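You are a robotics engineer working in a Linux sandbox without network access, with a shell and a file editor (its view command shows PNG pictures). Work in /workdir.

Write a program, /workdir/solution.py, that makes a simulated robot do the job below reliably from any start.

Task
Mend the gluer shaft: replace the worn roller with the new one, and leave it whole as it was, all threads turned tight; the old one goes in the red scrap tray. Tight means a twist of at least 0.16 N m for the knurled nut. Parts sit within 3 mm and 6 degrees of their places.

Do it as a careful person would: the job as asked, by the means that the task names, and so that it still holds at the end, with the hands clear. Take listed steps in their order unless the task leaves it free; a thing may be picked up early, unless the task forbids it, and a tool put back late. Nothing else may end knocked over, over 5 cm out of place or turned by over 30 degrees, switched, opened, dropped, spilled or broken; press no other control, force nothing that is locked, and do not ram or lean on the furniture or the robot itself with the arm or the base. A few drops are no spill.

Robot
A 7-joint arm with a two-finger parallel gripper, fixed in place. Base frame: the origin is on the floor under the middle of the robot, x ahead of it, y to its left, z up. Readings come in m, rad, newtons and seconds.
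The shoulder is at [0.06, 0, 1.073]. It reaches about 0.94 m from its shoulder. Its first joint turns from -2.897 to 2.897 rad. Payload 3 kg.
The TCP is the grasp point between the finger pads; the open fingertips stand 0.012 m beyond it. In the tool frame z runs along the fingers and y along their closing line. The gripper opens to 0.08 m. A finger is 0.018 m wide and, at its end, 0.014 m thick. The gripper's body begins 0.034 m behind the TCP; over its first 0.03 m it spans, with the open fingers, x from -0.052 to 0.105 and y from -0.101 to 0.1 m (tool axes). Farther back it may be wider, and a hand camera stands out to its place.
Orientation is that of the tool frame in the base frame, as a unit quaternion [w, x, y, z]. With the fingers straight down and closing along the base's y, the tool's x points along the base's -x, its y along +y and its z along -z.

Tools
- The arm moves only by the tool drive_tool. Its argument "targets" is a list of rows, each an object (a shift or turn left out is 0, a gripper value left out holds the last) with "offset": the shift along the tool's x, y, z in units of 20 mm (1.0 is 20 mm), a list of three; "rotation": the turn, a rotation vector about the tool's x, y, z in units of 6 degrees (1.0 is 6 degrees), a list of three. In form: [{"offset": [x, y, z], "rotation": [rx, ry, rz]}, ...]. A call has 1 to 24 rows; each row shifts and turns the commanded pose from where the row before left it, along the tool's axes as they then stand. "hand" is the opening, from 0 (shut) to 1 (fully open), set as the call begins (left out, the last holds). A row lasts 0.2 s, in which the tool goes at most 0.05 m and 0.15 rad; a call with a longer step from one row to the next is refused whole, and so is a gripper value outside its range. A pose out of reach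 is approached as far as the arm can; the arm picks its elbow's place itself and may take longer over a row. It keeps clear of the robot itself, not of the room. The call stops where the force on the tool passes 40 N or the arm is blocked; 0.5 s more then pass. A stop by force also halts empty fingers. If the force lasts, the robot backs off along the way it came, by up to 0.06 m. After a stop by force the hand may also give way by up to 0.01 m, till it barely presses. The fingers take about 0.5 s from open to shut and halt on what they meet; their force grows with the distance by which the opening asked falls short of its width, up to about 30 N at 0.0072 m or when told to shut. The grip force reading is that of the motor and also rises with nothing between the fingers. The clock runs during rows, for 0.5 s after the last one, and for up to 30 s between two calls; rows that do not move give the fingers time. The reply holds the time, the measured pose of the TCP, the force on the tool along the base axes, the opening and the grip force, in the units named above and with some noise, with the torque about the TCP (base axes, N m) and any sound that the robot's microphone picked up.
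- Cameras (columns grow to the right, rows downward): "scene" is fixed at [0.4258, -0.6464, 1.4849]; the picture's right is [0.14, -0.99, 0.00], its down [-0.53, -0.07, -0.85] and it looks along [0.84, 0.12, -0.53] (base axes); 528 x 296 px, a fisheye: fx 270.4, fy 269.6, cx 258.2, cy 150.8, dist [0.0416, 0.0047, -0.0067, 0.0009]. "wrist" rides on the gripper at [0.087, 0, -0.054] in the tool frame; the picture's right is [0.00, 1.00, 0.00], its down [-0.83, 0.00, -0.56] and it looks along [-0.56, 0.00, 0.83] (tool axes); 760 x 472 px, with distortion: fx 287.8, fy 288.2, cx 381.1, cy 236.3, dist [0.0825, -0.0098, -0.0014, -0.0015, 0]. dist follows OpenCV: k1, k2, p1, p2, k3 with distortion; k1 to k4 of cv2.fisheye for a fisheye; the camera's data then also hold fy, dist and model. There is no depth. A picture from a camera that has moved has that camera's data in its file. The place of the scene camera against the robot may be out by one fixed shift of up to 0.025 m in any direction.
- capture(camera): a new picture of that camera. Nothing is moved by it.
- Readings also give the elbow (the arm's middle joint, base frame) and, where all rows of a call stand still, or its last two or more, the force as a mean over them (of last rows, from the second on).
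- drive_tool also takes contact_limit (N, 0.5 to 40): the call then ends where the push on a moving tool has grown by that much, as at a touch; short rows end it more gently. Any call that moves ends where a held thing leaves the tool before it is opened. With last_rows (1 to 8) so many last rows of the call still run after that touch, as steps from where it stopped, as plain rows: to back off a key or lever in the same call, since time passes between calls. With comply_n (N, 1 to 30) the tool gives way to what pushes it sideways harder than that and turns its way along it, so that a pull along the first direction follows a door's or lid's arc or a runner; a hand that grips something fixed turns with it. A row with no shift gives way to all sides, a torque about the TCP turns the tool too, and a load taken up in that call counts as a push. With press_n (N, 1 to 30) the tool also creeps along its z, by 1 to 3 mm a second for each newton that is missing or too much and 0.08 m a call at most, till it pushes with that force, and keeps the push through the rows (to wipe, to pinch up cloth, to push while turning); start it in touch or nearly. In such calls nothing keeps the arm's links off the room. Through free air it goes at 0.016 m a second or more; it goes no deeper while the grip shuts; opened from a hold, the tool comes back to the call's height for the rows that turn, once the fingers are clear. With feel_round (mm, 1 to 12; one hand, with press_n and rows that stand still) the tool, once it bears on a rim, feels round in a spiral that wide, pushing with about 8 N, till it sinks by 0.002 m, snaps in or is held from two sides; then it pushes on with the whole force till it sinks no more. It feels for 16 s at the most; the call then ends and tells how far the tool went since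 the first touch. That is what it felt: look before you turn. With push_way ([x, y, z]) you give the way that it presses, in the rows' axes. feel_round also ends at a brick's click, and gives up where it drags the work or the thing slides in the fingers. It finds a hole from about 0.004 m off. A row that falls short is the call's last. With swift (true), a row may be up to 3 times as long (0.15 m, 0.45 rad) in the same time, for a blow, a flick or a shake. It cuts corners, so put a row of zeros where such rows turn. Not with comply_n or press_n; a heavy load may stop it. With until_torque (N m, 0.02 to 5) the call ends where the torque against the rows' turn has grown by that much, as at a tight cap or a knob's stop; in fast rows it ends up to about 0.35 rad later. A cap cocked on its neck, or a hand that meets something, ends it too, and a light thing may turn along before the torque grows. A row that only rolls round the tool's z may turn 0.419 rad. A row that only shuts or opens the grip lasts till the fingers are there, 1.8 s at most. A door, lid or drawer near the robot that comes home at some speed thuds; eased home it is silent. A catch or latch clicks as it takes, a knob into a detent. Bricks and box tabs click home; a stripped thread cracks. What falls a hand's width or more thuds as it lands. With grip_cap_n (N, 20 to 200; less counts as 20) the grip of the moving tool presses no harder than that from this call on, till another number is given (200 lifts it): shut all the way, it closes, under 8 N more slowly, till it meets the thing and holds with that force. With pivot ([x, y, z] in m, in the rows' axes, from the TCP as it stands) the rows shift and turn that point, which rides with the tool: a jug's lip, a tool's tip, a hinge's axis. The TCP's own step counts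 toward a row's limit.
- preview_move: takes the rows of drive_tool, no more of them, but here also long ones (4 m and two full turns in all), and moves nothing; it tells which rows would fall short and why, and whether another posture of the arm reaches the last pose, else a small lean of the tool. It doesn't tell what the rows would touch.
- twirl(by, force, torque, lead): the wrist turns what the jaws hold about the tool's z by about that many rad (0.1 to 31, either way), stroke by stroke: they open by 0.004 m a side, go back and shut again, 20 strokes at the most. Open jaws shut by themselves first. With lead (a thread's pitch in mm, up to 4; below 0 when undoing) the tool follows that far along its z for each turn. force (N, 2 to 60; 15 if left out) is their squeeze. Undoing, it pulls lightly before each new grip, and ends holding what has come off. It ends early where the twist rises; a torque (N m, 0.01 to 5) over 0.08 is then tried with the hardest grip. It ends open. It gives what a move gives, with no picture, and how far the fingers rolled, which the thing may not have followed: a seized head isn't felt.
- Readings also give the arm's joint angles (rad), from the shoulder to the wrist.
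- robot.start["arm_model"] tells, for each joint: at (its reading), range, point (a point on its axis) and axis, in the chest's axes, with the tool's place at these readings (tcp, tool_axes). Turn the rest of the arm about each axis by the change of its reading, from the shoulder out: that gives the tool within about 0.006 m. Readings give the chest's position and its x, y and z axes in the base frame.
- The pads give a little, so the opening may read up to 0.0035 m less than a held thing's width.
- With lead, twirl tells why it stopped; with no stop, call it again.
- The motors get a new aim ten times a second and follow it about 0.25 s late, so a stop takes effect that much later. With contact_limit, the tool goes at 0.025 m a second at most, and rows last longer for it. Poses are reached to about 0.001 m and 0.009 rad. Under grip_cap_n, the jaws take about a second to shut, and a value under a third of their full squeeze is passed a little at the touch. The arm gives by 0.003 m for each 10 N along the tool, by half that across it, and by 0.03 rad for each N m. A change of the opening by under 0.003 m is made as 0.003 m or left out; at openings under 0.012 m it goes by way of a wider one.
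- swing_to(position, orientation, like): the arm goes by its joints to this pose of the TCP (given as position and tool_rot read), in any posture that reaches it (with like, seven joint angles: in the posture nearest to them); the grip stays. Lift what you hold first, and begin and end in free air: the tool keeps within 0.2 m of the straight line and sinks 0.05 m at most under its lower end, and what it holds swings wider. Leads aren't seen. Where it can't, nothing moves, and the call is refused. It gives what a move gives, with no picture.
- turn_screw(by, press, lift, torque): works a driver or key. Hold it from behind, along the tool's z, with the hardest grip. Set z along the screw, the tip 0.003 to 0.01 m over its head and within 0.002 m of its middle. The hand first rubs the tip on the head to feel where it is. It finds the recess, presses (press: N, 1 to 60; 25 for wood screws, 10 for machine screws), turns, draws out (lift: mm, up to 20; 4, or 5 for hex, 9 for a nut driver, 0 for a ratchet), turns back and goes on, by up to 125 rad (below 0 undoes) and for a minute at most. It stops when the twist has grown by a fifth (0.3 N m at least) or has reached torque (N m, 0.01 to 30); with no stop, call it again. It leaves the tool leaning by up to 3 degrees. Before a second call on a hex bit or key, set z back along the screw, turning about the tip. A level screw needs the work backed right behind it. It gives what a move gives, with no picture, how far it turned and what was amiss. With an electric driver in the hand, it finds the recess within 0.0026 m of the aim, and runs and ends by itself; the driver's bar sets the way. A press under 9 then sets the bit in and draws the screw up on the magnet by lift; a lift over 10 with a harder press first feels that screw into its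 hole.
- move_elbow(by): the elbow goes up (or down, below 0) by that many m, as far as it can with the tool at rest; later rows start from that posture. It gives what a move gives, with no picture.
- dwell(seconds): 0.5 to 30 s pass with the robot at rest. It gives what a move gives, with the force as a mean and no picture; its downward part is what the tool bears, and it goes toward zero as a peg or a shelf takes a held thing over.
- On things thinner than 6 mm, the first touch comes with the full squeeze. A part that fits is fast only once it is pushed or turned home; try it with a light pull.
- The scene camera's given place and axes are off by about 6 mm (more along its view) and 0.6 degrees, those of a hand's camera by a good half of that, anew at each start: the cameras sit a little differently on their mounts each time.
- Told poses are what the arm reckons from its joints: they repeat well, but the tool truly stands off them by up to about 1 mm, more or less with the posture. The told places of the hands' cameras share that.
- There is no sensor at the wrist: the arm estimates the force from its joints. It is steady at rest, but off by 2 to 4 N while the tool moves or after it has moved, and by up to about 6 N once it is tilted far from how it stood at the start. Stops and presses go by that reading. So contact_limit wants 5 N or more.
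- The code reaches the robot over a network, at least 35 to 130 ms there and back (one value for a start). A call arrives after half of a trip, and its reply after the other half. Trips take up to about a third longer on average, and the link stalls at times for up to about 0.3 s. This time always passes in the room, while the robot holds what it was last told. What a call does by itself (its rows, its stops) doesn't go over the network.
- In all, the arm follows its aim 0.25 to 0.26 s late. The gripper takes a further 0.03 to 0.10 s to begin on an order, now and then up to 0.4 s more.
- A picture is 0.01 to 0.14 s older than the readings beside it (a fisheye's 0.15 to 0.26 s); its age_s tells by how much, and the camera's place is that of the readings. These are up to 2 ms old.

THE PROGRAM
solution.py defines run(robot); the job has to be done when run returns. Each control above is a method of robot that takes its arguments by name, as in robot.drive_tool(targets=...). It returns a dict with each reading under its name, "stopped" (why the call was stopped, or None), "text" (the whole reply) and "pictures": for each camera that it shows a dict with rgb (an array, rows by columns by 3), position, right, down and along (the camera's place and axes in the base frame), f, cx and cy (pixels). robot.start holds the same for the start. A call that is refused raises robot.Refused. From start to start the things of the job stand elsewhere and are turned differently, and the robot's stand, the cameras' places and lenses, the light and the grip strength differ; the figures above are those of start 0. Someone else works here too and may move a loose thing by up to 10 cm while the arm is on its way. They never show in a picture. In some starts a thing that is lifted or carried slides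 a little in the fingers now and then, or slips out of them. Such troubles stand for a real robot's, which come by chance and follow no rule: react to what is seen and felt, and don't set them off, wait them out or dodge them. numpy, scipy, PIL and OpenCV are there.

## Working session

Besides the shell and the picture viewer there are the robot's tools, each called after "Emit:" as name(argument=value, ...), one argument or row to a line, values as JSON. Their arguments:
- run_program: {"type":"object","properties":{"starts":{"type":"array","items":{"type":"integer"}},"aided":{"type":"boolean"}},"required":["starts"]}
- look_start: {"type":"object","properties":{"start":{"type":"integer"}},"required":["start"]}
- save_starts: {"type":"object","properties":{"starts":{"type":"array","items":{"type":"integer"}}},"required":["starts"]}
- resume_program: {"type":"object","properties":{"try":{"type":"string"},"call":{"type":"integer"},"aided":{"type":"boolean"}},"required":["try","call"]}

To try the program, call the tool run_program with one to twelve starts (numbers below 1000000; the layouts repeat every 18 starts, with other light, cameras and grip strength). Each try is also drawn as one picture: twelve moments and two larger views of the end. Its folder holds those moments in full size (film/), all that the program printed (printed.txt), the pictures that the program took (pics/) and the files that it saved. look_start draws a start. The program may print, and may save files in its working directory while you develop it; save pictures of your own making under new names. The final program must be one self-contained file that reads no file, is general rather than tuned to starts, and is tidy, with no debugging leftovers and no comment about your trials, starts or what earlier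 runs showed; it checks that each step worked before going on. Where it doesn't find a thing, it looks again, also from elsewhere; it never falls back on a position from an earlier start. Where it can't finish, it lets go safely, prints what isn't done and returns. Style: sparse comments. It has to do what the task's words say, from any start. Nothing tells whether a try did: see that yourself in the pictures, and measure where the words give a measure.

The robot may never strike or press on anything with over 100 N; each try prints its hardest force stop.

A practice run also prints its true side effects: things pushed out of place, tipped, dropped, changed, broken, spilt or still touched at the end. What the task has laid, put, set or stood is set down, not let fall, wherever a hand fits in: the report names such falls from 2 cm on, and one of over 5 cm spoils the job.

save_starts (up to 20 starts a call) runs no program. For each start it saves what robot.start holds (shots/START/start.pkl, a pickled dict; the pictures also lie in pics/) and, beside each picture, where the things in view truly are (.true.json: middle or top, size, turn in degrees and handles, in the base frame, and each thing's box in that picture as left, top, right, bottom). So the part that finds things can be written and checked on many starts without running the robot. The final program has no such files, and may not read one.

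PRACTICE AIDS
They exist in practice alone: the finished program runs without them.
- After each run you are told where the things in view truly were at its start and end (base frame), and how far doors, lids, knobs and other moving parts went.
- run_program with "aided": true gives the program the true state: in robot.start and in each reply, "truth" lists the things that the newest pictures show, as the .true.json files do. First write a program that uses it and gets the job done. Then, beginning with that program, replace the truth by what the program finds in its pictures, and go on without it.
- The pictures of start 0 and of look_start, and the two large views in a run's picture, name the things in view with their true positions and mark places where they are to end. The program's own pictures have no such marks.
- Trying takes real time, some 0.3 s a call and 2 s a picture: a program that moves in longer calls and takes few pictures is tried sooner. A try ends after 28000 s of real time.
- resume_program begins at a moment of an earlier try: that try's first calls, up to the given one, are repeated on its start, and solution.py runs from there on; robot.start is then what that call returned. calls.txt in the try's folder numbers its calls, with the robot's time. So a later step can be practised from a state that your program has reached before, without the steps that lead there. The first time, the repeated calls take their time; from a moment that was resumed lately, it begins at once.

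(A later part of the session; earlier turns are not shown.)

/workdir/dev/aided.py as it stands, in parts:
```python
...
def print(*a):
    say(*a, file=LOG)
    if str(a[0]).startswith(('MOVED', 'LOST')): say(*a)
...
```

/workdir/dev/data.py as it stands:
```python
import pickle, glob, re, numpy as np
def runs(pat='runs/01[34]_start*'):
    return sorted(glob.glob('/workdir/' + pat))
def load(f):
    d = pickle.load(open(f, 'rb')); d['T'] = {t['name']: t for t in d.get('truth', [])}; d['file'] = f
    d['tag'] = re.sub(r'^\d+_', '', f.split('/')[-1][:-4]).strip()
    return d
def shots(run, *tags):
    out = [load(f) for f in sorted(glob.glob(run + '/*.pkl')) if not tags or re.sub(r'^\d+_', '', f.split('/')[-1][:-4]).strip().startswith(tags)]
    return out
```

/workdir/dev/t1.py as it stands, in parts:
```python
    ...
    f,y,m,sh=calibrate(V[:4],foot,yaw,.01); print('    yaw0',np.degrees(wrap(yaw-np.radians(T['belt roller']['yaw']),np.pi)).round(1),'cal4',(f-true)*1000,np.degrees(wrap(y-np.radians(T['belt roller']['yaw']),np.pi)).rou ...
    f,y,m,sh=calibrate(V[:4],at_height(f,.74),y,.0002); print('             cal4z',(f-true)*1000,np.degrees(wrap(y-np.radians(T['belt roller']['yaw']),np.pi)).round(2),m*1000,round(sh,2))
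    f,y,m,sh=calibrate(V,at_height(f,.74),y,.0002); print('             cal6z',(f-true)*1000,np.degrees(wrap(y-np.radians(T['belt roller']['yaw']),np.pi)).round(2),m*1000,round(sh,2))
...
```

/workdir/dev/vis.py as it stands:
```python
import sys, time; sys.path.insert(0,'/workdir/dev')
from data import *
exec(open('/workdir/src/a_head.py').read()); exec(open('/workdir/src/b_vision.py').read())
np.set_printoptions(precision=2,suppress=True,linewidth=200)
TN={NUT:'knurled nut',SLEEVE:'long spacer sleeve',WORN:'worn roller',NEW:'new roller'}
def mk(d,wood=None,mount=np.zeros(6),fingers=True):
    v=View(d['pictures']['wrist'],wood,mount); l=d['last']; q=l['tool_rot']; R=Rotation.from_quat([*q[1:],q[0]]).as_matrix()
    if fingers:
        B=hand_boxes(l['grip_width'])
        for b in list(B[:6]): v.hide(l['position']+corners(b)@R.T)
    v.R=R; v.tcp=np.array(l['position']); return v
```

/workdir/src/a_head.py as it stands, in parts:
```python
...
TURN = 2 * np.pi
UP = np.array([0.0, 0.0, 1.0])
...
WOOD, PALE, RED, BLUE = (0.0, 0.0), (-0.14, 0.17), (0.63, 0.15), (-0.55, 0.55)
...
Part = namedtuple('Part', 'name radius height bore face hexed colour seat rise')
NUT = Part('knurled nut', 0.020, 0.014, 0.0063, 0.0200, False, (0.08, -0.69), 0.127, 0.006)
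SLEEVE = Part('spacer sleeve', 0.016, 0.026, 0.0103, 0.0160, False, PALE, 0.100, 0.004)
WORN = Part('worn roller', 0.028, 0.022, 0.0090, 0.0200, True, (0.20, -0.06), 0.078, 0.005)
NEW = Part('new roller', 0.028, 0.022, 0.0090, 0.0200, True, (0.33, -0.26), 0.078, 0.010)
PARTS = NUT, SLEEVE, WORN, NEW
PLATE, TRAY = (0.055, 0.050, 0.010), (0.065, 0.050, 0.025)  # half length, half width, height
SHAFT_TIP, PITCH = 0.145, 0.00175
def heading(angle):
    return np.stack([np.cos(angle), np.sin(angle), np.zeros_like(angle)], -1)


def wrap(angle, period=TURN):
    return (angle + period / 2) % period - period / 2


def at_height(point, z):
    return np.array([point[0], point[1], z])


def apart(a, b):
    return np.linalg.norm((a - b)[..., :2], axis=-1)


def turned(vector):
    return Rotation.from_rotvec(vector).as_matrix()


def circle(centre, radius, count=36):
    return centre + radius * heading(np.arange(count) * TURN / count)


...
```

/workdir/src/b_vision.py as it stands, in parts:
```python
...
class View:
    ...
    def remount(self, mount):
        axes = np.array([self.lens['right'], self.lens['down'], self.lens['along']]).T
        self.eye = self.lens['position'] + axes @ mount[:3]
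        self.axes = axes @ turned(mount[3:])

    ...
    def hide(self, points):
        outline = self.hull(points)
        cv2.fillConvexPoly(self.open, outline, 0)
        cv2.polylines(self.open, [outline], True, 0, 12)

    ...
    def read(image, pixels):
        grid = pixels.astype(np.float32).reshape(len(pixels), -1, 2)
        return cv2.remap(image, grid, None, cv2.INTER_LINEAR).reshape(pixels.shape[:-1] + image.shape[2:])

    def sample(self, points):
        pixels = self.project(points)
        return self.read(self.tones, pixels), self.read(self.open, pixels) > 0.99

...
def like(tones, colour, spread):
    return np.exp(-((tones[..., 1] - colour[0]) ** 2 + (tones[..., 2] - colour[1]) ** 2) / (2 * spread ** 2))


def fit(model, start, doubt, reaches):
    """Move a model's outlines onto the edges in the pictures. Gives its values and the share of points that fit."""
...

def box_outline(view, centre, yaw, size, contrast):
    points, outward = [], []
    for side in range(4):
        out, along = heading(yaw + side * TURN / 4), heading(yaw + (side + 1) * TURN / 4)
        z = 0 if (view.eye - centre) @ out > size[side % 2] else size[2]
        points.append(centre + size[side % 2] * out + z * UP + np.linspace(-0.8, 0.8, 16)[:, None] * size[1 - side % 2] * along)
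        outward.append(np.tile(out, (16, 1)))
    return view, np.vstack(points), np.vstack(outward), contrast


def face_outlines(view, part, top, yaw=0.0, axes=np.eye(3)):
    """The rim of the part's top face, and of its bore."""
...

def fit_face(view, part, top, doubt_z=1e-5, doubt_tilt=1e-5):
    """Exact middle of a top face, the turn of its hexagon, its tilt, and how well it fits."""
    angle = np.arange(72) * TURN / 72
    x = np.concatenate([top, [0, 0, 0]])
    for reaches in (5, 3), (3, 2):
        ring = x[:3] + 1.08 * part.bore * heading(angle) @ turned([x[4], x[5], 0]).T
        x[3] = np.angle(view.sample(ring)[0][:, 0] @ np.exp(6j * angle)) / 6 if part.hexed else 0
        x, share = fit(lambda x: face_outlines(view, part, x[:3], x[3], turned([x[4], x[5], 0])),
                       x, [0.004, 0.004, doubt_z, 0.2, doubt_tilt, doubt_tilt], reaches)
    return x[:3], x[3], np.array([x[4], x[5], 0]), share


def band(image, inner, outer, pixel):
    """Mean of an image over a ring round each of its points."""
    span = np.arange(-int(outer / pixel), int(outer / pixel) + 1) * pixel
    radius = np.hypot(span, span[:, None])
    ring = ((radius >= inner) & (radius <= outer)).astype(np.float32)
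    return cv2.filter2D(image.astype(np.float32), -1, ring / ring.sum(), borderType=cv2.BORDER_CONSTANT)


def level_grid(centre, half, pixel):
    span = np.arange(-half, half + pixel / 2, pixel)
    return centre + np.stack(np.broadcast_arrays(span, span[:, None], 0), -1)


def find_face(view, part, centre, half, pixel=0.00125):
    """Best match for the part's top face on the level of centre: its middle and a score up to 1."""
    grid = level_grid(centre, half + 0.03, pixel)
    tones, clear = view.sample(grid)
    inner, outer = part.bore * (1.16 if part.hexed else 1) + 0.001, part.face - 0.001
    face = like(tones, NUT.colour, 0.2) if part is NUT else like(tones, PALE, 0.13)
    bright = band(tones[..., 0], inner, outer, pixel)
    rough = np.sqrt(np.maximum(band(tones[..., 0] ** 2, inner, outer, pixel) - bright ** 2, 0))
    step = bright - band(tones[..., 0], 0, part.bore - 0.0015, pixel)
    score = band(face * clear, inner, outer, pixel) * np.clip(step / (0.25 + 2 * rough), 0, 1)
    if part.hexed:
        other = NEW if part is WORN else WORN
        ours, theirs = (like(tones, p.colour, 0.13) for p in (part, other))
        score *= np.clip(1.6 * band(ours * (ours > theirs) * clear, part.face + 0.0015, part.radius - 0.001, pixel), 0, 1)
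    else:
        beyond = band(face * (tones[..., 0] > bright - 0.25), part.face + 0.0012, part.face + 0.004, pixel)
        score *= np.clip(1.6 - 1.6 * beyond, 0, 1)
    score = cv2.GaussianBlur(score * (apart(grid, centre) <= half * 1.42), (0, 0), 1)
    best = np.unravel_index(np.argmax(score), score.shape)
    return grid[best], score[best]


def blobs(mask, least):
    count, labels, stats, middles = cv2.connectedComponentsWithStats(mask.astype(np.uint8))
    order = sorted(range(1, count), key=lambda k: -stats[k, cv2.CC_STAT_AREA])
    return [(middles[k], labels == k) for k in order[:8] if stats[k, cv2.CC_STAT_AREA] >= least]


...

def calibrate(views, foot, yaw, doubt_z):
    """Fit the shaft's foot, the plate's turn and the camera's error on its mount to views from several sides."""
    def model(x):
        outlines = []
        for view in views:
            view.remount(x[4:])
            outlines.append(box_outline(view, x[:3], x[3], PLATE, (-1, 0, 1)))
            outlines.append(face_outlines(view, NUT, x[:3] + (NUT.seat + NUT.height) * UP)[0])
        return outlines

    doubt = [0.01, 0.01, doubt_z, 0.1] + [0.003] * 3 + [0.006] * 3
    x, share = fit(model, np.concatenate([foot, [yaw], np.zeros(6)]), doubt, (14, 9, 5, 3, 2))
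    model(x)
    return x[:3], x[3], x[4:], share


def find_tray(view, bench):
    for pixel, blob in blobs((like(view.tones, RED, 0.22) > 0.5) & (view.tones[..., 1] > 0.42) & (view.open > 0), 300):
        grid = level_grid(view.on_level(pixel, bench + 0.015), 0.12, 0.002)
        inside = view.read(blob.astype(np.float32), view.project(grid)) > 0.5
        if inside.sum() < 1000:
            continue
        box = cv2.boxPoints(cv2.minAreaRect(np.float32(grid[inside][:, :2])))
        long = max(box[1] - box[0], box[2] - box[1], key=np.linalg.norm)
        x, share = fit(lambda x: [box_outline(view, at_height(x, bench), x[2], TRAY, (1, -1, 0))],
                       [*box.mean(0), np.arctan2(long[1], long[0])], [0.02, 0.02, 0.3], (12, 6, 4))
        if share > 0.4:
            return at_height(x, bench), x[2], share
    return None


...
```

View /tmp/a.png

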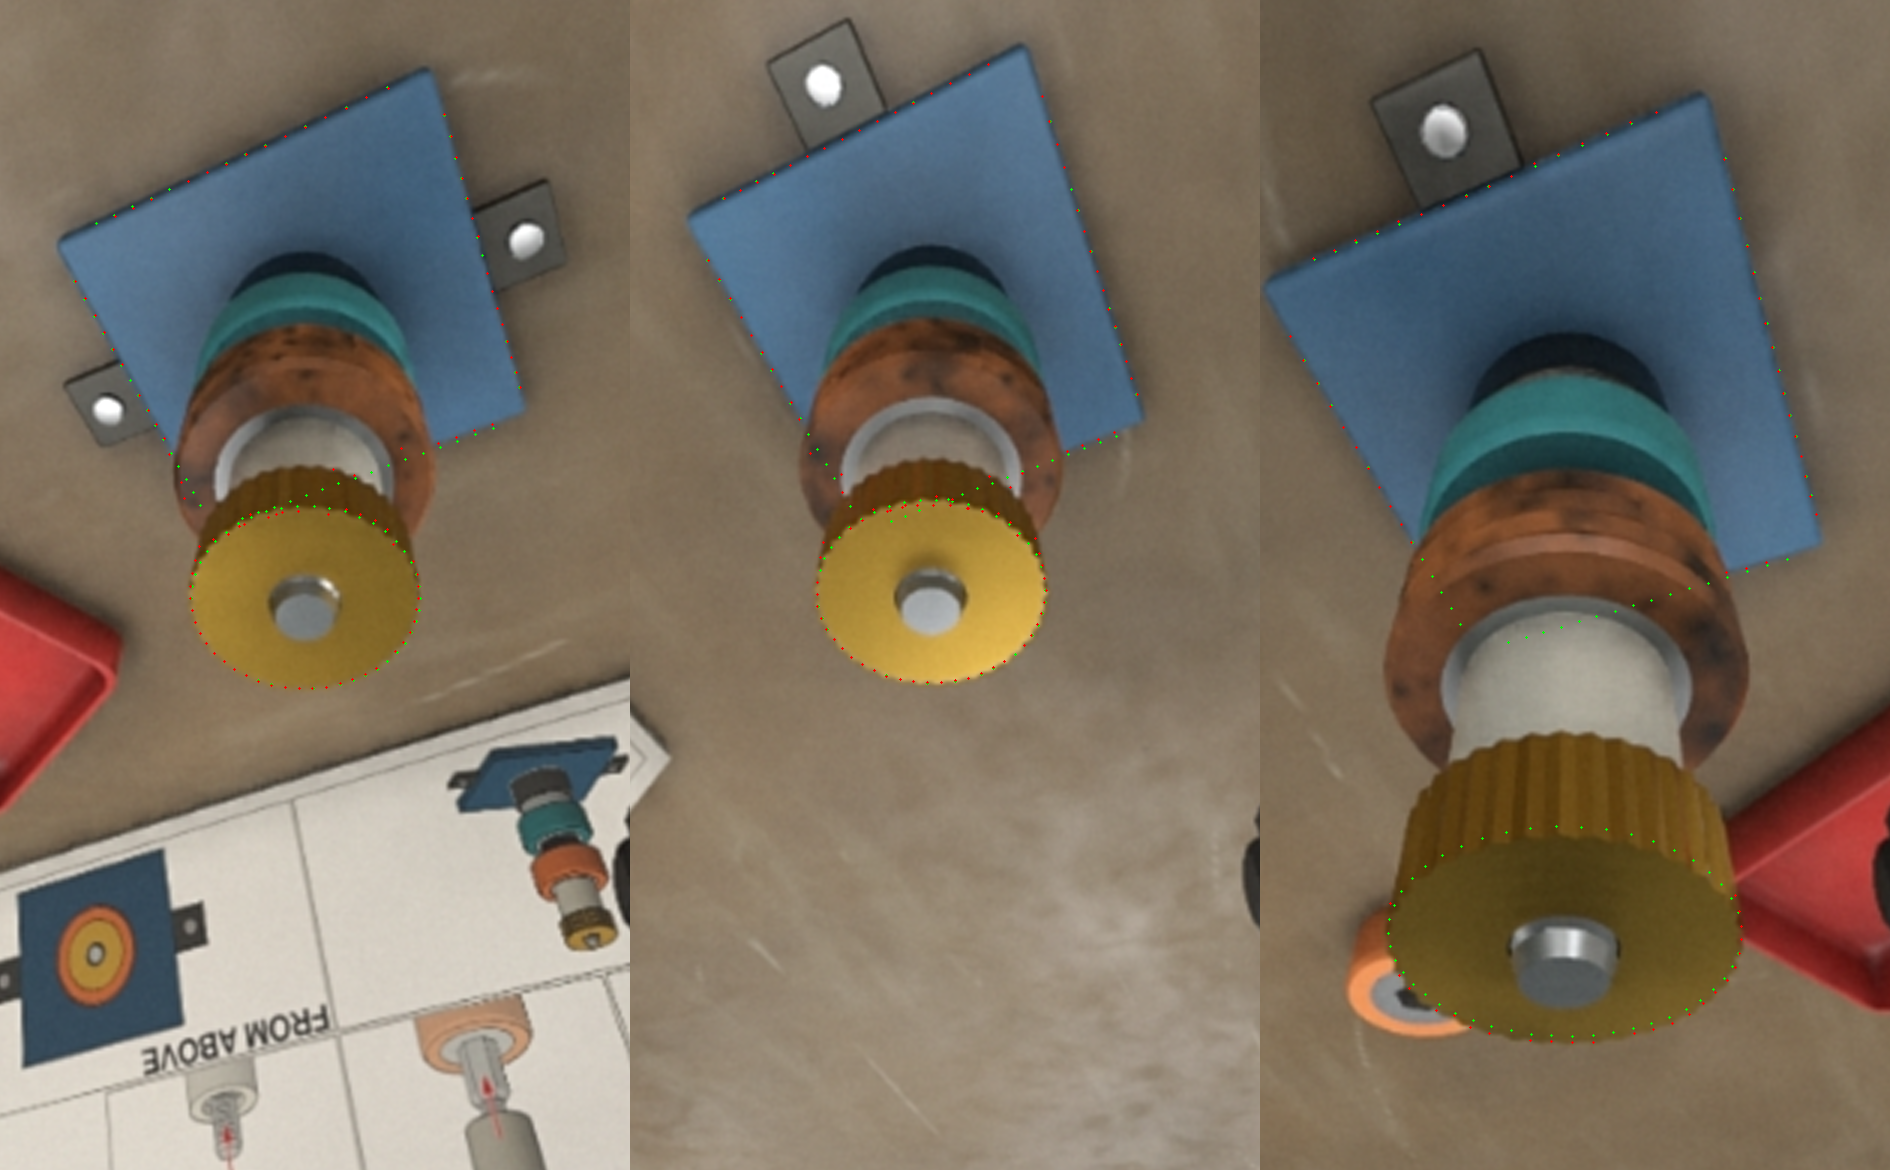

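```bash
cd /workdir && cat > dev/t3.py <<'E'
exec(open('/workdir/dev/vis.py').read())
cal=pickle.load(open('/workdir/dev/cal.pkl','rb'))
def sil(view,top,r,h):
    out=heading((np.arange(64)+.5)*TURN/64)
    near=(out@(view.eye-top)>r)
    return view, top+r*out-np.outer(near,h*UP), out, (0,1,-1)
def box(view, centre, yaw, size, z0):
    points, outward = [], []
    for side in range(4):
        out, along = heading(yaw + side * TURN / 4), heading(yaw + (side + 1) * TURN / 4)
        z = z0 if (view.eye - centre) @ out > size[side % 2] else size[2]
        points.append(centre + size[side % 2] * out + z * UP + np.linspace(-0.85, 0.85, 20)[:, None] * size[1 - side % 2] * along)
        outward.append(np.tile(out, (20, 1)))
    return view, np.vstack(points), np.vstack(outward), (-1,0,1)
res=[]
for run in runs():
    wood,m,f,y=cal[run]; V=[mk(d,wood,fingers=False) for d in shots(run,'cal','survey1')]
    keep=[]
    for v in V:
        P=box(v,f,y,PLATE,0)[1]; d=(P-v.eye)[:,:2]; t=np.clip(((f-v.eye)[:2]@d.T)/(d*d).sum(1),0,1)
        keep.append(np.linalg.norm(v.eye[:2]+t[:,None]*d-f[:2],axis=1)>.033)
    f0=V[0].lens['f']; fy0=V[0].lens['fy']
    def model(x):
        o=[]
        for v,k in zip(V,keep):
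            v.remount(x[4:10]); v.lens['f']=f0*(1+x[17]); v.lens['fy']=fy0*(1+x[17]); b=box(v,x[:3],x[3],x[10:13],x[13]); o.append((v,b[1][k],b[2][k],b[3])); o.append(sil(v,x[:3]+x[14]*UP,x[15],x[16]))
        return o
    m=m.copy(); m[3:]=0
    x,sh=fit(model,[*f,y,*m,.055,.05,.01,0.003,.141,.0197,.014,0],[.01,.01,1e-5,.1,.004,.004,.006,.006,.006,.006,.002,.002,.004,.004,1e-5,.001,.002,float(sys.argv[1])],(9,5,3,2,2))
    print(run[-11:],(x[4:10]*1000).round(1),x[10:]*1000,round(sh,2)); res.append(x)
print(np.mean(res,0)[4:]*1000); print(np.std(res,0)[4:]*1000)
E
python3 dev/t3.py 1e-6; python3 dev/t3.py 0.02
```

```text
/013_start4 [ 1.5 -2.2 -9.2  7.2 -0.4 -6.8] [ 55.01  49.84   7.43   7.33 141.    19.71  13.78  -0.  ] 0.79
/013_start7 [ 1.  -4.6 -0.1 -4.3  1.7 -1.6] [ 54.86  49.71   8.71   7.01 141.    19.76  13.75  -0.  ] 0.81
/013_start9 [-1.6  0.2 -6.2  1.6 -0.8  0.7] [ 54.83  49.77   8.72   6.05 141.    19.65  13.63  -0.  ] 0.81
014_start19 [ 0.4  0.3 -7.6 -5.4 -2.1 -0.1] [ 54.61  49.55   9.47   7.02 141.    19.62  13.65  -0.  ] 0.81
014_start21 [-0.1 -0.3 -2.2  7.3 -2.5  0.2] [ 55.28  50.24   6.38   5.49 141.    19.63  13.39  -0.  ] 0.69
014_start24 [-3.5  1.2 -2.2 -5.3  0.4 -1.1] [ 54.61  49.47   9.51   7.01 141.    19.6   13.89  -0.  ] 0.79
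014_start28 [-0.2  1.4  8.3  3.4 -2.1  2.9] [ 54.91  49.93   7.96   7.88 141.    19.56  13.64  -0.  ] 0.75
014_start29 [ 4.4  2.1 -1.4 -1.8  1.  -1.7] [ 54.44  49.28   9.9    7.96 141.    19.62  13.69  -0.  ] 0.78
014_start31 [ 2.1 -1.2  4.9  0.7 -1.   3.6] [ 54.89  49.8    8.46   5.4  141.    19.71  13.95  -0.  ] 0.79
014_start32 [-0.2 -4.2  1.2  6.4 -4.2 10.1] [ 54.98  49.96   8.23   8.07 141.    19.61  13.75  -0.  ] 0.81
014_start34 [ 4.7  1.3  0.4  1.1  4.1 -1.8] [ 55.    49.83   8.51   7.27 141.    19.62  13.94  -0.  ] 0.8
[  0.77  -0.55  -1.29   0.99  -0.53   0.39  54.86  49.76   8.48   6.95 141.    19.65  13.73  -0.  ]
[2.28 2.17 4.94 4.57 2.16 4.04 0.22 0.25 0.95 0.89 0.   0.06 0.15 0.  ]
/013_start4 [ 1.5 -2.  -8.2  8.3 -0.2 -7.1] [ 55.59  50.53   5.9    7.93 141.    19.79  13.7   -9.89] 0.81
/013_start7 [ 1.1 -4.6  0.1 -4.   1.6 -1.4] [ 54.99  49.85   8.49   6.96 141.    19.79  13.73  -2.59] 0.82
/013_start9 [-1.6  0.1 -6.1  1.3 -0.8  0.6] [ 54.88  49.82   8.71   6.32 141.    19.66  13.6   -1.39] 0.82
014_start19 [ 0.4  0.3 -7.5 -5.  -2.2 -0.1] [ 54.61  49.56   9.42   6.72 141.    19.61  13.63  -0.26] 0.83
014_start21 [-0.1 -0.2 -1.8  8.1 -2.3  0.1] [ 55.56  50.62   5.41   6.52 141.    19.62  13.48  -3.13] 0.67
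014_start24 [-3.5  1.4 -1.2 -4.1  0.4 -1.6] [ 55.09  50.03   8.37   7.02 141.    19.66  13.7  -10.  ] 0.79
014_start28 [-0.2  1.5  8.8  4.4 -2.1  3.2] [ 55.3   50.4    6.97   8.09 141.    19.65  13.45  -7.05] 0.76
014_start29 [ 4.4  2.2 -1.1 -1.   0.9 -1.7] [ 54.7   49.55   9.16   8.08 141.    19.66  13.65  -3.87] 0.78
014_start31 [ 2.1 -0.9  6.   2.7 -0.8  4.2] [ 55.72  50.65   6.62   4.32 141.    19.85  13.78 -13.32] 0.78
014_start32 [-0.2 -4.1  2.   7.  -4.5  9.9] [ 55.38  50.35   7.36   8.31 141.    19.69  13.65  -8.24] 0.8
014_start34 [ 4.7  1.4  0.9  1.4  4.1 -2.6] [ 55.05  49.88   8.39   7.27 141.    19.63  13.85  -2.79] 0.8
[  0.78  -0.44  -0.75   1.74  -0.55   0.32  55.17  50.11   7.71   7.05 141.    19.69  13.66  -5.68]
[2.28 2.18 5.04 4.67 2.2  4.15 0.35 0.39 1.28 1.08 0.   0.08 0.11 4.03]
```

```bash
cd /workdir && python3 - <<'E'
s=open('src/a_head.py').read()
s=s.replace("0.0063, 0.0200, False","0.0063, 0.0197, False").replace("PLATE, TRAY = (0.055, 0.050, 0.010)","PLATE, TRAY = (0.055, 0.050, 0.008)")
open('src/a_head.py','w').write(s)
s=open('src/b_vision.py').read()
a=s.index('def box_outline'); b=s.index('def fit_face')
s=s[:a]+'''def box_sides(centre, yaw, size):
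    """Points along the four sides of a rectangle, and the outward direction at each."""
    side = np.repeat(np.arange(4), 20)
    outward, along = heading(yaw + side * TURN / 4), heading(yaw + (side + 1) * TURN / 4)
    half = np.array(size)[:, None]
    return centre + half[side % 2] * outward + np.tile(np.linspace(-0.8, 0.8, 20), 4)[:, None] * half[1 - side % 2] * along, outward


def rim_outline(view, part, top, axes=np.eye(3)):
    """A roller's hub, or the silhouette of the nut or sleeve."""
    outward = heading((np.arange(60) + 0.5) * TURN / 60) @ axes.T
    if part.hexed:
        return view, top + part.face * outward, outward, (0, 0, 1)
    near = outward @ (view.eye - top) > part.face
    if part is NUT:
        return view, top + part.face * outward - np.outer(near, part.height * axes[:, 2]), outward, (0, 1, -1)
    return view, top + part.face * outward - np.outer(near, part.height * axes[:, 2]), outward, (-1, 0, 1)


def bore_outline(view, part, top, yaw, axes):
    angle = (np.arange(60) + 0.5) * TURN / 60
    normal = np.round(angle / (TURN / 6)) * TURN / 6 if part.hexed else angle
    rim = heading(angle + yaw) / np.cos(angle - normal)[:, None]
    return view, top + part.bore * rim @ axes.T, -heading(normal + yaw) @ axes.T, (0.4, 0.4, 0.2)


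'''+s[b:]
s=s.replace('''        x, share = fit(lambda x: face_outlines(view, part, x[:3], x[3], turned([x[4], x[5], 0])),
                       x, [0.004, 0.004, doubt_z, 0.2, doubt_tilt, doubt_tilt], reaches)''','''        x, share = fit(model, x, [0.004, 0.004, doubt_z, 0.2, doubt_tilt, doubt_tilt], reaches)''')
s=s.replace('''    angle = np.arange(72) * TURN / 72
    x = np''','''    def model(x):
        axes = turned([x[4], x[5], 0])
        return [rim_outline(view, part, x[:3], axes), bore_outline(view, part, x[:3], x[3], axes)]

    angle = np.arange(72) * TURN / 72
    x = np''')
a=s.index('    def model(x):\n        outlines = []'); b=s.index('def find_tray')
s=s[:a]+'''    def in_sight(view):
        ray = (box_sides(foot, yaw, PLATE)[0] - view.eye)[:, :2]
        nearest = np.clip(ray @ (foot - view.eye)[:2] / (ray * ray).sum(1), 0, 1)
        return apart(view.eye[:2] + nearest[:, None] * ray, foot[:2]) > 0.034

    def model(x):
        points, outward = box_sides(x[:3] + PLATE[2] * UP, x[3], PLATE)
        outlines = []
        for view, seen in zip(views, sights):
            view.remount(x[4:])
            outlines.append((view, points[seen], outward[seen], (-1, 0, 1)))
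            outlines.append(rim_outline(view, NUT, x[:3] + (NUT.seat + NUT.height) * UP))
        return outlines

    sights = [in_sight(view) for view in views]
    doubt = [0.01, 0.01, doubt_z, 0.1, 0.003, 0.003, 0.006, 0.005, 0.005, 0.005]
    x, share = fit(model, np.concatenate([foot, [yaw], np.zeros(6)]), doubt, reaches)
    model(x)
    return x[:3], x[3], x[4:], share


'''+s[b:]
s=s.replace('def calibrate(views, foot, yaw, doubt_z):','def calibrate(views, foot, yaw, doubt_z, reaches=(24, 14, 9, 5, 3, 2)):')
s=s.replace('''        x, share = fit(lambda x: [box_outline(view, at_height(x, bench), x[2], TRAY, (1, -1, 0))],
                       [*box.mean(0), np.arctan2(long[1], long[0])], [0.02, 0.02, 0.3], (12, 6, 4))''','''        x, share = fit(model, [*box.mean(0), np.arctan2(long[1], long[0])], [0.02, 0.02, 0.3], (12, 6, 4))''')
s=s.replace('''def find_tray(view, bench):
''','''def find_tray(view, bench):
    def model(x):
        points, outward = box_sides(at_height(x, bench), x[2], TRAY)
        far = ((view.eye - points) * outward).sum(1) < 0
        return [(view, points + np.outer(far, TRAY[2] * UP), outward, (1, -1, 0))]

''')
open('src/b_vision.py','w').write(s)
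E
sed -i 's/calibrate(V\[:4\],at_height(f,.74),y,.0002)/calibrate(V[:4],at_height(f,.74),y,.0002)/' dev/t1.py; python3 dev/t1.py | grep -v stand
```

```text
    yaw0 -0.0 cal4 [ 0.26 -0.59 -1.8 ] -0.21 [ 1.57 -3.54 -8.16  5.46 -2.03 -2.58] 0.84 0.2
             cal4z [ 0.27 -0.6  -0.01] -0.2 [ 1.62 -2.56 -9.67  5.26 -2.17 -2.62] 0.82
             cal6z [ 0.39 -0.59  0.  ] -0.1 [ 1.91 -2.29 -9.34  6.78 -3.   -3.17] 0.77
    yaw0 -0.4 cal4 [ 0.16 -0.08  3.87] -0.24 [ 1.15 -2.75 -3.35 -5.49  0.9  -0.25] 0.84 0.2
             cal4z [ 0.16 -0.08  0.  ] -0.22 [ 1.11 -4.91 -0.15 -5.4   1.07 -0.15] 0.82
             cal6z [ 0.17 -0.06  0.  ] -0.22 [ 1.19 -4.8  -0.14 -4.92  0.89 -0.83] 0.81
    yaw0 0.0 cal4 [ 0.2  -0.48 -5.27] 0.26 [-1.54 -3.5  -2.6  -2.1  -1.01 -0.6 ] 0.85 0.2
             cal4z [ 0.19 -0.48 -0.01] 0.23 [-1.5  -0.52 -6.93 -1.95 -1.17 -0.29] 0.82
             cal6z [ 0.22 -0.48 -0.  ] 0.21 [-1.54 -0.38 -6.63 -1.09 -1.2  -0.14] 0.81
    yaw0 -0.1 cal4 [ 0.06 -0.25 -1.41] -0.15 [ 0.01 -0.93 -7.37 -7.07 -0.37  0.38] 0.85 0.2
             cal4z [ 0.06 -0.26 -0.  ] -0.13 [ 0.07 -0.19 -8.59 -7.37 -0.58  0.27] 0.85
             cal6z [-0.05 -0.28  0.  ] -0.08 [ 0.15 -0.23 -8.28 -6.95 -0.37 -0.89] 0.79
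    yaw0 0.0 cal4 [ 0.83 -0.31  3.12] 0.01 [-0.63 -0.34 -5.44 -3.96 -1.42  0.5 ] 0.72 0.2
             cal4z [ 0.86 -0.34  0.  ] 0.07 [-0.66 -2.33 -2.87 -4.86 -1.37  0.46] 0.71
             cal6z [ 0.5  -0.46  0.01] 0.17 [-0.1  -1.57 -2.58 -0.79 -2.56 -0.83] 0.64
    yaw0 -2.0 cal4 [-0.26  1.15  2.07] -0.33 [-3.29  2.13 -5.07 -6.44 -1.42  1.34] 0.84 0.2
             cal4z [-0.26  1.14  0.  ] -0.33 [-3.29  0.92 -3.38 -6.66 -1.38  1.26] 0.82
             cal6z [-0.18  1.06  0.  ] -0.19 [-3.24  1.06 -2.62 -5.45 -1.6   1.24] 0.77
    yaw0 -2.3 cal4 [-0.03  0.64  5.61] 0.01 [-0.72  3.68  2.4  -1.15  0.94  0.11] 0.67 0.3
             cal4z [-0.02  0.63  0.01] 0.01 [-0.69  0.4   7.09 -2.06  0.73 -0.13] 0.69
             cal6z [-0.1   0.67  0.02] -0.01 [-0.48  0.61  7.8  -0.96 -0.22  0.32] 0.73
    yaw0 1.1 cal4 [0.67 0.44 1.22] -0.29 [ 4.3   2.77 -3.46 -1.37  0.88 -0.11] 0.79 0.3
             cal4z [ 0.67  0.42 -0.  ] -0.3 [ 4.33  2.01 -2.47 -1.67  0.81 -0.22] 0.74
             cal6z [ 0.59  0.35 -0.  ] -0.3 [ 4.5   1.87 -2.14 -1.76  0.43 -1.16] 0.73
    yaw0 0.6 cal4 [0.25 0.12 7.53] 0.17 [ 1.93  2.54 -1.33 -1.94  0.61  1.46] 0.82 0.2
             cal4z [0.27 0.12 0.01] 0.17 [ 1.95 -1.67  4.89 -1.83  0.54  1.61] 0.85
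             cal6z [0.12 0.08 0.02] 0.22 [ 1.78 -1.23  4.98  0.24  1.45 -0.24] 0.79
    yaw0 0.6 cal4 [0.3  0.11 5.88] 0.55 [-1.18 -1.45 -4.37  3.63  1.72  2.03] 0.83 0.2
             cal4z [0.28 0.13 0.01] 0.53 [-1.18 -4.75  0.45  3.58  1.71  2.08] 0.83
             cal6z [0.21 0.09 0.01] 0.58 [-1.11 -4.47  1.03  5.17  1.7   1.04] 0.81
    yaw0 -0.2 cal4 [ 0.14  0.37 -1.3 ] -0.0 [ 5.03  0.2   1.08 -0.88  2.05 -0.53] 0.84 0.2
             cal4z [0.15 0.35 0.  ] -0.02 [ 5.03  0.9  -0.1  -1.09  2.14 -0.52] 0.82
             cal6z [0.2  0.29 0.  ] -0.06 [4.94 1.19 0.2  0.64 2.04 0.1 ] 0.79
```

```bash
cd /workdir && cat > dev/t4.py <<'E'
exec(open('/workdir/dev/vis.py').read())
from multiprocessing import Pool
cal=pickle.load(open('/workdir/dev/cal.pkl','rb'))
def one(run):
    wood,m,f,y=cal[run]; out=[]; T={}
    for d in shots(run):
        T.update(d['T'])
        if d['tag'].startswith(('undo','do','cal_low')): continue
        v=mk(d,wood,m); w=d['last']['grip_width']
        if d['tag'].startswith(('held','low','tray','inhand','over')): v.hide(np.vstack([circle(v.tcp+z*UP,w/2) for z in (-.022,.01)]))
        for part in PARTS:
            top=at_height(f,.74+part.height); t0=time.time()
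            p,s=find_face(v,part,top,.32); dt=time.time()-t0
            t=d['T'].get(TN[part]); true=None
            if t and t['centre'][2]<.76:
                true=np.array(t['centre']); true[2]=t['foot_top_z'][1]
                vis=v.sample(circle(true,part.radius))[1].mean()
            hit=true is not None and apart(p,true)<.008
            e=None
            if hit:
                q,h,_,sh=fit_face(v,part,at_height(p,true[2])); e=np.r_[(q-true)[:2]*1000,np.degrees(wrap(h-np.radians(t['yaw']),TURN/6)) if part.hexed else 0,sh]
            out.append((d['file'][14:],part.name,float(s),hit,None if true is None else (round(vis,2),round(np.linalg.norm(true-v.eye),2),round(float(apart(true,f)),2)),e,dt,p))
    return out
if __name__=='__main__':
    cv2.setNumThreads(1)
    R=sum(Pool(8).map(one,runs()),[]); pickle.dump(R,open('/tmp/r.pkl','wb'))
    for part in PARTS:
        r=[x for x in R if x[1]==part.name]; H=[x for x in r if x[3]]
        print(part.name,'hits',len(H),'score pct',np.percentile([x[2] for x in H if x[4][0]==1],[0,2,10,50]),'time',np.mean([x[6] for x in r]).round(2))
        print('  false top',[(x[0],round(x[2],2),x[5]) for x in sorted([x for x in r if not x[3]],key=lambda x:-x[2])[:5]])
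        print('  weak',[(x[0],round(x[2],2),x[4]) for x in sorted([x for x in H if x[4][0]==1],key=lambda x:x[2])[:5]])
        print('  missed',[(x[0],round(x[2],2),x[4]) for x in r if not x[3] and x[4] and x[4][0]==1 and x[4][2]<.3][:8])
        for lo,hi in (0,.2),(.2,.35),(.35,.7):
            E=np.array([x[5] for x in H if lo<x[4][1]<=hi and x[4][0]==1 and x[2]>.4])
            if len(E): print('  err',lo,hi,len(E),'rms',np.sqrt((E[:,:3]**2).mean(0)),'max',np.abs(E[:,:3]).max(0),'share',np.percentile(E[:,3],[0,10,50]))
E
nproc; time python3 dev/t4.py
```

```text
2
Still running in the background as job /tmp/bash_jobs.1000/994d76e7baf1 (pid 2450).
```

```bash
sleep 5; top -bn1 | head -20; cat /tmp/bash_jobs.1000/994d76e7baf1/stdout /tmp/bash_jobs.1000/994d76e7baf1/stderr
```

```text
top - 00:03:17 up  1:10,  0 users,  load average: 0.83, 2.56, 2.19
Tasks: 92 total, 1 running, 91 sleep, 0 d-sleep, 0 stopped, 0 zombie
%Cpu(s):  0.0 us,  2.4 sy,  0.0 ni, 97.6 id,  0.0 wa,  0.0 hi,  0.0 si,  0.0 st 
MiB Mem :   3984.7 total,   2965.8 free,    610.3 used,    629.0 buff/cache     
MiB Swap:      0.0 total,      0.0 free,      0.0 used.   3374.4 avail Mem 

  PID USER      PR  NI    VIRT    RES    SHR S  %CPU  %MEM     TIME+ COMMAND
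    1 root      10 -10   65432  13532  10196 S   0.0   0.3   0:25.04 process_a+
    2 root      20   0       0      0      0 S   0.0   0.0   0:00.00 kthreadd
    3 root      20   0       0      0      0 S   0.0   0.0   0:00.00 pool_work+
    4 root       0 -20       0      0      0 I   0.0   0.0   0:00.00 kworker/R+
    5 root       0 -20       0      0      0 I   0.0   0.0   0:00.00 kworker/R+
    6 root       0 -20       0      0      0 I   0.0   0.0   0:00.00 kworker/R+
    7 root       0 -20       0      0      0 I   0.0   0.0   0:00.00 kworker/R+
    8 root       0 -20       0      0      0 I   0.0   0.0   0:00.00 kworker/R+
   10 root       0 -20       0      0      0 I   0.0   0.0   0:00.00 kworker/0+
   12 root      20   0       0      0      0 I   0.0   0.0   0:00.11 kworker/u+
   13 root       0 -20       0      0      0 I   0.0   0.0   0:00.00 kworker/R+
   14 root      20   0       0      0      0 S   0.0   0.0   0:00.03 ksoftirqd+
   15 root      20   0       0      0      0 I   0.0   0.0   0:00.64 rcu_preem+
2
```

```bash
kill -- -$(cat /tmp/bash_jobs.1000/994d76e7baf1/pid); cd /workdir && sed -i 's/Pool(8)/Pool(2)/' dev/t4.py && time OMP_NUM_THREADS=1 OPENBLAS_NUM_THREADS=1 timeout 560 python3 dev/t4.py
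```

```text
real	9m20.021s
user	1m47.618s
sys	2m12.806s
```

```bash
cd /workdir && pkill -f t4.py; cat > dev/t5.py <<'E'
exec(open('/workdir/dev/vis.py').read())
import cProfile,pstats
cal=pickle.load(open('/workdir/dev/cal.pkl','rb')); run=runs()[3]; wood,m,f,y=cal[run]
d=shots(run,'find_long')[0]
def go():
    v=mk(d,wood,m)
    for part in PARTS:
        p,s=find_face(v,part,at_height(f,.74+part.height),.32); print(part.name,p,s); print(fit_face(v,part,p))
cProfile.run('go()','/tmp/p'); pstats.Stats('/tmp/p').sort_stats('tottime').print_stats(8)
E
time timeout 100 python3 dev/t5.py | cut -c1-160
```

```text
knurled nut [0.14 0.6  0.75] 0.9267197
(array([0.14, 0.6 , 0.75]), np.float64(-0.3066708458282222), array([-0.,  0.,  0.]), np.float64(0.8333333333333334))
spacer sleeve [0.48 0.63 0.77] 0.83554876
(array([0.48, 0.63, 0.77]), np.float64(-0.0009286142351153939), array([ 0., -0.,  0.]), np.float64(0.44166666666666665))
worn roller [0.49 0.63 0.76] 0.6484492
(array([0.49, 0.63, 0.76]), np.float64(-0.6300216671189113), array([-0.,  0.,  0.]), np.float64(0.8833333333333333))
new roller [0.49 0.63 0.76] 0.3187094
(array([0.49, 0.63, 0.76]), np.float64(-0.6191432452197209), array([-0.,  0.,  0.]), np.float64(0.85))
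Thu Dec 31 00:12:52 2026    /tmp/p

         161008 function calls (160801 primitive calls) in 0.731 seconds

   Ordered by: internal time
   List reduced from 288 to 8 due to restriction <8>

   ncalls  tottime  percall  cumtime  percall filename:lineno(function)
       20    0.255    0.013    0.255    0.013 {filter2D}
     1848    0.107    0.000    0.142    0.000 <string>:33(project)
     2828    0.028    0.000    0.028    0.000 {method 'reduce' of 'numpy.ufunc' objects}
      885    0.017    0.000    0.042    0.000 <string>:127(bore_outline)
       80    0.017    0.000    0.017    0.000 {remap}
        4    0.016    0.004    0.024    0.006 <string>:157(level_grid)


real	0m1.427s
user	0m1.341s
sys	0m0.176s
```

```bash
cd /workdir && python3 - <<'E'
s=open('src/b_vision.py').read()
a=s.index('def find_face'); b=s.index('def blobs')
s=s[:a]+'''def face_scores(view, part, grid, pixel):
    """How much each point of a level grid looks like the middle of the part's top face, up to 1."""
    tones, clear = view.sample(grid)
    inner, outer = part.bore * (1.16 if part.hexed else 1) + 0.001, part.face - 0.001
    face = like(tones, NUT.colour, 0.2) if part is NUT else like(tones, PALE, 0.13)
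    bright = band(tones[..., 0], inner, outer, pixel)
    rough = np.sqrt(np.maximum(band(tones[..., 0] ** 2, inner, outer, pixel) - bright ** 2, 0))
    step = bright - band(tones[..., 0], 0, part.bore - 0.0015, pixel)
    score = band(face * clear, inner, outer, pixel) * np.clip(step / (0.25 + 2 * rough), 0, 1)
    if part.hexed:
        ours, theirs = (like(tones, p.colour, 0.13) for p in ((WORN, NEW) if part is WORN else (NEW, WORN)))
        tyre = band((ours - 0.5 * theirs) * clear, part.face + 0.0015, part.radius - 0.001, pixel)
        return score * np.clip(2.2 * tyre, 0, 1)
    beyond = band(face * (tones[..., 0] > bright - 0.25), part.face + 0.0012, part.face + 0.0035, pixel)
    tyre = band(tones[..., 1] > 0.12, 0.0215, 0.027, pixel) if part is SLEEVE else 0
    return score * np.clip(1.5 - 1.6 * beyond, 0, 1) * np.clip(1.6 - 1.6 * tyre, 0, 1)


def find_face(view, part, centre, half, doubt_z=1e-5, doubt_tilt=1e-5):
    """The part's top face within half of centre and on its level, or None."""
    grid = level_grid(centre, half + 0.03, 0.002)
    score = face_scores(view, part, grid, 0.002) * (apart(grid, centre) <= 1.42 * half)
    best = None
    for _ in range(3):
        top = grid[np.unravel_index(np.argmax(score), score.shape)]
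        if score.max() < 0.15:
            break
        score *= apart(grid, top) > 0.02
        face = fit_face(view, part, top, doubt_z, doubt_tilt)
        match = face_scores(view, part, level_grid(face.top, 0.03, 0.001), 0.001)[29:32, 29:32].max()
        if best is None or match * face.share > best.share:
            best = face._replace(share=match * face.share)
    return best


'''+s[b:]
s=s.replace("    return x[:3], x[3], np.array([x[4], x[5], 0]), share","    return Face(x[:3], x[3], np.array([x[4], x[5], 0]), share)")
s=s.replace("def fit_face(","Face = namedtuple('Face', 'top yaw tilt share')\n\n\ndef fit_face(")
open('src/b_vision.py','w').write(s)
E
cat > dev/t4.py <<'E'
exec(open('/workdir/dev/vis.py').read())
cal=pickle.load(open('/workdir/dev/cal.pkl','rb'))
def one(run):
    wood,m,f,y=cal[run]; out=[]; T={}
    for d in shots(run,'survey','find','near','laid','lost','no','over_new','end'):
        v=mk(d,wood,m); w=d['last']['grip_width']
        if d['tag'].startswith(('held','low','tray','inhand','over')): v.hide(np.vstack([circle(v.tcp+z*UP,w/2) for z in (-.022,.01)]))
        for part in PARTS:
            top=at_height(f,.74+part.height+(.004 if part is WORN and 'worn roller' in d['T'] and .753<d['T']['worn roller']['centre'][2]<.76 else 0)); t0=time.time()
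            F=find_face(v,part,top,.32); dt=time.time()-t0
            t=d['T'].get(TN[part]); true=None
            if t and t['centre'][2]<.76:
                true=np.array(t['centre']); true[2]=t['foot_top_z'][1]
                vis=v.sample(circle(true,part.radius))[1].mean()
            hit=F is not None and true is not None and apart(F.top,true)<.008
            e=None
            if hit: e=np.r_[(F.top-true)[:2]*1000,np.degrees(wrap(F.yaw-np.radians(t['yaw']),TURN/6)) if part.hexed else 0]
            out.append((d['file'][23:-4],part.name,float(F.share) if F else 0,hit,None if true is None else (round(float(vis),2),round(float(np.linalg.norm(true-v.eye)),2),round(float(apart(true,f)),2)),e,dt,F and (F.top-f)))
    return out
def report(R):
    for part in PARTS:
        r=[x for x in R if x[1]==part.name]; H=[x for x in r if x[3]]
        print(part.name,'hits',len(H),'score pct',np.percentile([x[2] for x in H if x[4][0]==1],[0,2,10,50]),'time',np.mean([x[6] for x in r]).round(2))
        print('  false top',[(x[0],round(x[2],2),x[7]) for x in sorted([x for x in r if not x[3]],key=lambda x:-x[2])[:5]])
        print('  weak',[(x[0],round(x[2],2),x[4]) for x in sorted([x for x in H if x[4][0]==1],key=lambda x:x[2])[:6]])
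        print('  missed',[(x[0],round(x[2],2),x[4]) for x in r if not x[3] and x[4] and x[4][0]==1 and x[4][2]<.3][:8])
        for lo,hi in (0,.2),(.2,.35),(.35,.7):
            E=np.array([x[5] for x in H if lo<x[4][1]<=hi and x[4][0]==1 and x[2]>.3])
            if len(E): print('  err',lo,hi,len(E),'rms',np.sqrt((E[:,:3]**2).mean(0)),'max',np.abs(E[:,:3]).max(0))
if __name__=='__main__':
    R=sum(map(one,runs()),[]); pickle.dump(R,open('/tmp/r.pkl','wb')); report(R)
E
export MALLOC_TRIM_THRESHOLD_=1000000000 MALLOC_MMAP_THRESHOLD_=1000000000; time timeout 560 python3 dev/t4.py
```

```text
knurled nut hits 117 score pct [0.34 0.38 0.65 0.79] time 0.14
  false top [('31/28_laid_scrap', 0.14, array([ 0.35, -0.22,  0.01])), ('7/02_survey1', 0.13, array([0.31, 0.27, 0.01])), ('21/29_laid_scrap', 0.09, array([ 0.26, -0.07,  0.01])), ('29/02_survey1', 0.08, array([0.04, 0.03, 0.01])), ('28/02_survey1', 0.08, array([0.02, 0.04, 0.01]))]
  weak [('31/35_near_long', 0.34, (1.0, 0.24, 0.16)), ('31/29_find_new ', 0.36, (1.0, 0.43, 0.16)), ('34/36_near_long', 0.38, (1.0, 0.24, 0.16)), ('9/36_near_long', 0.44, (1.0, 0.24, 0.16)), ('21/36_near_long', 0.48, (1.0, 0.24, 0.16)), ('24/38_near_long', 0.54, (1.0, 0.24, 0.16))]
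  missed [('4/23_laid_worn', 0, (1.0, 0.2, 0.16)), ('32/24_find_worn', 0, (1.0, 0.39, 0.16)), ('32/30_find_new ', 0, (1.0, 0.39, 0.16))]
  err 0 0.2 24 rms [0.57 0.62 0.  ] max [1.31 1.11 0.  ]
  err 0.2 0.35 74 rms [0.81 0.82 0.  ] max [1.78 2.16 0.  ]
  err 0.35 0.7 4 rms [0.31 0.94 0.  ] max [0.58 1.23 0.  ]
spacer sleeve hits 76 score pct [0.42 0.5  0.63 0.74] time 0.22
  false top [('7/19_noslv', 0.22, array([-0.03, -0.1 ,  0.03])), ('4/01_survey0', 0.2, array([ 0.02, -0.08,  0.03])), ('7/15_nonut', 0.2, array([-0.03, -0.1 ,  0.03])), ('29/24_find_worn', 0.17, array([-0.13, -0.04,  0.03])), ('31/18_noslv', 0.14, array([ 0.29, -0.01,  0.03]))]
  weak [('34/25_near_worn', 0.42, (1.0, 0.18, 0.16)), ('9/29_laid_scrap', 0.46, (1.0, 0.32, 0.16)), ('9/36_near_long', 0.58, (1.0, 0.13, 0.16)), ('24/25_near_worn', 0.6, (1.0, 0.2, 0.16)), ('34/40_near_long', 0.6, (1.0, 0.12, 0.27)), ('21/24_find_worn', 0.61, (1.0, 0.29, 0.16))]
  missed []
  err 0 0.2 27 rms [0.61 0.69 0.  ] max [1.43 1.41 0.  ]
  err 0.2 0.35 41 rms [0.54 0.77 0.  ] max [1.39 1.93 0.  ]
worn roller hits 73 score pct [0.2  0.24 0.3  0.45] time 0.12
  false top [('4/02_survey1', 0.66, array([ 0.02, -0.08,  0.02])), ('4/01_survey0', 0.66, array([ 0.02, -0.08,  0.02])), ('31/01_survey0', 0.62, array([-0.11, -0.09,  0.02])), ('19/01_survey0', 0.57, array([ 0.19, -0.13,  0.02])), ('28/02_survey1', 0.54, array([0.17, 0.04, 0.02]))]
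  weak [('9/29_laid_scrap', 0.2, (1.0, 0.15, 0.14)), ('21/29_laid_scrap', 0.23, (1.0, 0.15, 0.16)), ('31/28_laid_scrap', 0.25, (1.0, 0.14, 0.2)), ('21/25_near_worn', 0.26, (1.0, 0.12, 0.16)), ('4/25_near_worn', 0.28, (1.0, 0.13, 0.26)), ('32/33_over_new ', 0.29, (1.0, 0.3, 0.2))]
  missed [('24/25_near_worn', 0.27, (1.0, 0.12, 0.19))]
  err 0 0.2 24 rms [0.68 0.88 1.07] max [1.37 1.96 4.52]
  err 0.2 0.35 31 rms [0.76 0.94 4.45] max [ 2.06  1.68 11.52]
  err 0.35 0.7 6 rms [1.13 1.1  3.4 ] max [1.77 1.97 5.27]
new roller hits 83 score pct [0.11 0.27 0.31 0.49] time 0.08
  false top [('9/29_laid_scrap', 0.68, array([-0.11, -0.08,  0.02])), ('31/28_laid_scrap', 0.62, array([ 0.09, -0.18,  0.02])), ('32/33_over_new ', 0.56, array([ 0.09, -0.18,  0.02])), ('24/35_over_new ', 0.51, array([ 0.19, -0.07,  0.02])), ('24/49_end', 0.49, array([ 0.19, -0.07,  0.02]))]
  weak [('28/01_survey0', 0.11, (1.0, 0.63, 0.17)), ('4/18_laid_slv', 0.27, (1.0, 0.22, 0.09)), ('28/31_near_new ', 0.28, (1.0, 0.11, 0.17)), ('9/31_near_new ', 0.3, (1.0, 0.13, 0.28)), ('9/24_find_worn', 0.3, (1.0, 0.24, 0.28)), ('24/33_near_new ', 0.3, (1.0, 0.12, 0.2))]
  missed [('4/01_survey0', 0, (1.0, 0.53, 0.09))]
  err 0 0.2 11 rms [0.76 0.94 0.93] max [1.35 1.35 2.2 ]
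  err 0.2 0.35 28 rms [0.63 0.87 3.59] max [1.38 2.05 9.16]
  err 0.35 0.7 20 rms [1.34 1.43 5.82] max [ 2.67  2.53 17.19]
real	1m57.182s
user	1m57.923s
sys	0m0.634s
```

```bash
cd /workdir && cat > dev/t6.py <<'E'
exec(open('/workdir/dev/vis.py').read())
cal=pickle.load(open('/workdir/dev/cal.pkl','rb')); D={WORN:[],NEW:[]}
for run in runs():
    wood,m,f,y=cal[run]
    for d in shots(run,'survey','find','near','laid','lost','no','end','inhand','held_worn','tray'):
        v=mk(d,wood,m)
        for part in D:
            t=d['T'].get(TN[part])
            if not t or .76<t['centre'][2]<.89: continue
            top=at_height(t['centre'],t['foot_top_z'][1])
            if v.sample(circle(top,.028))[1].mean()<.9: continue
            F=fit_face(v,part,top)
            if F.share<.6: continue
            ty=v.sample(np.array([circle(F.top,r) for r in (.0225,.024,.0255)]))[0].reshape(-1,3); hub=np.median(v.sample(circle(F.top,.015))[0],0)
            D[part].append([*np.median(ty,0),*hub,np.linalg.norm(top-v.eye),F.share,float(face_scores(v,part,level_grid(F.top,.03,.001),.001)[30,30])])
img=np.full((600,1200,3),255,np.uint8)
for part,col in (WORN,(255,0,0)),(NEW,(0,0,255)):
    A=np.array(D[part]); print(part.name,len(A)); print(np.percentile(A,[0,5,50,95,100],axis=0))
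    for a in A:
        cv2.circle(img,(int(a[1]*1000),int(100-a[2]*1000)),3,col,-1); cv2.circle(img,(int(600+(a[1]-a[2])*600),int(100-(a[0]-a[3])*500)),3,col,-1)
cv2.imwrite('/tmp/a.png',img)
E
python3 dev/t6.py
```

```text
worn roller 29
[[-0.39  0.17 -0.16  0.17 -0.16  0.19  0.23  0.6   0.46]
 [-0.29  0.19 -0.15  0.3  -0.16  0.2   0.24  0.62  0.56]
 [-0.13  0.27 -0.13  0.39 -0.15  0.21  0.32  0.71  0.76]
 [-0.    0.29 -0.03  0.56 -0.14  0.22  0.43  0.83  0.93]
 [ 0.    0.29  0.    0.62 -0.13  0.23  0.47  0.86  0.95]]
new roller 45
[[-0.1   0.1  -0.29  0.18 -0.2   0.17  0.19  0.6   0.  ]
 [-0.03  0.2  -0.28  0.28 -0.19  0.18  0.24  0.61  0.13]
 [ 0.22  0.29 -0.22  0.53 -0.14  0.21  0.38  0.7   0.81]
 [ 0.31  0.37 -0.15  0.71 -0.1   0.24  0.61  0.86  0.88]
 [ 0.39  0.38 -0.12  0.82 -0.07  0.28  0.65  0.88  0.88]]
```

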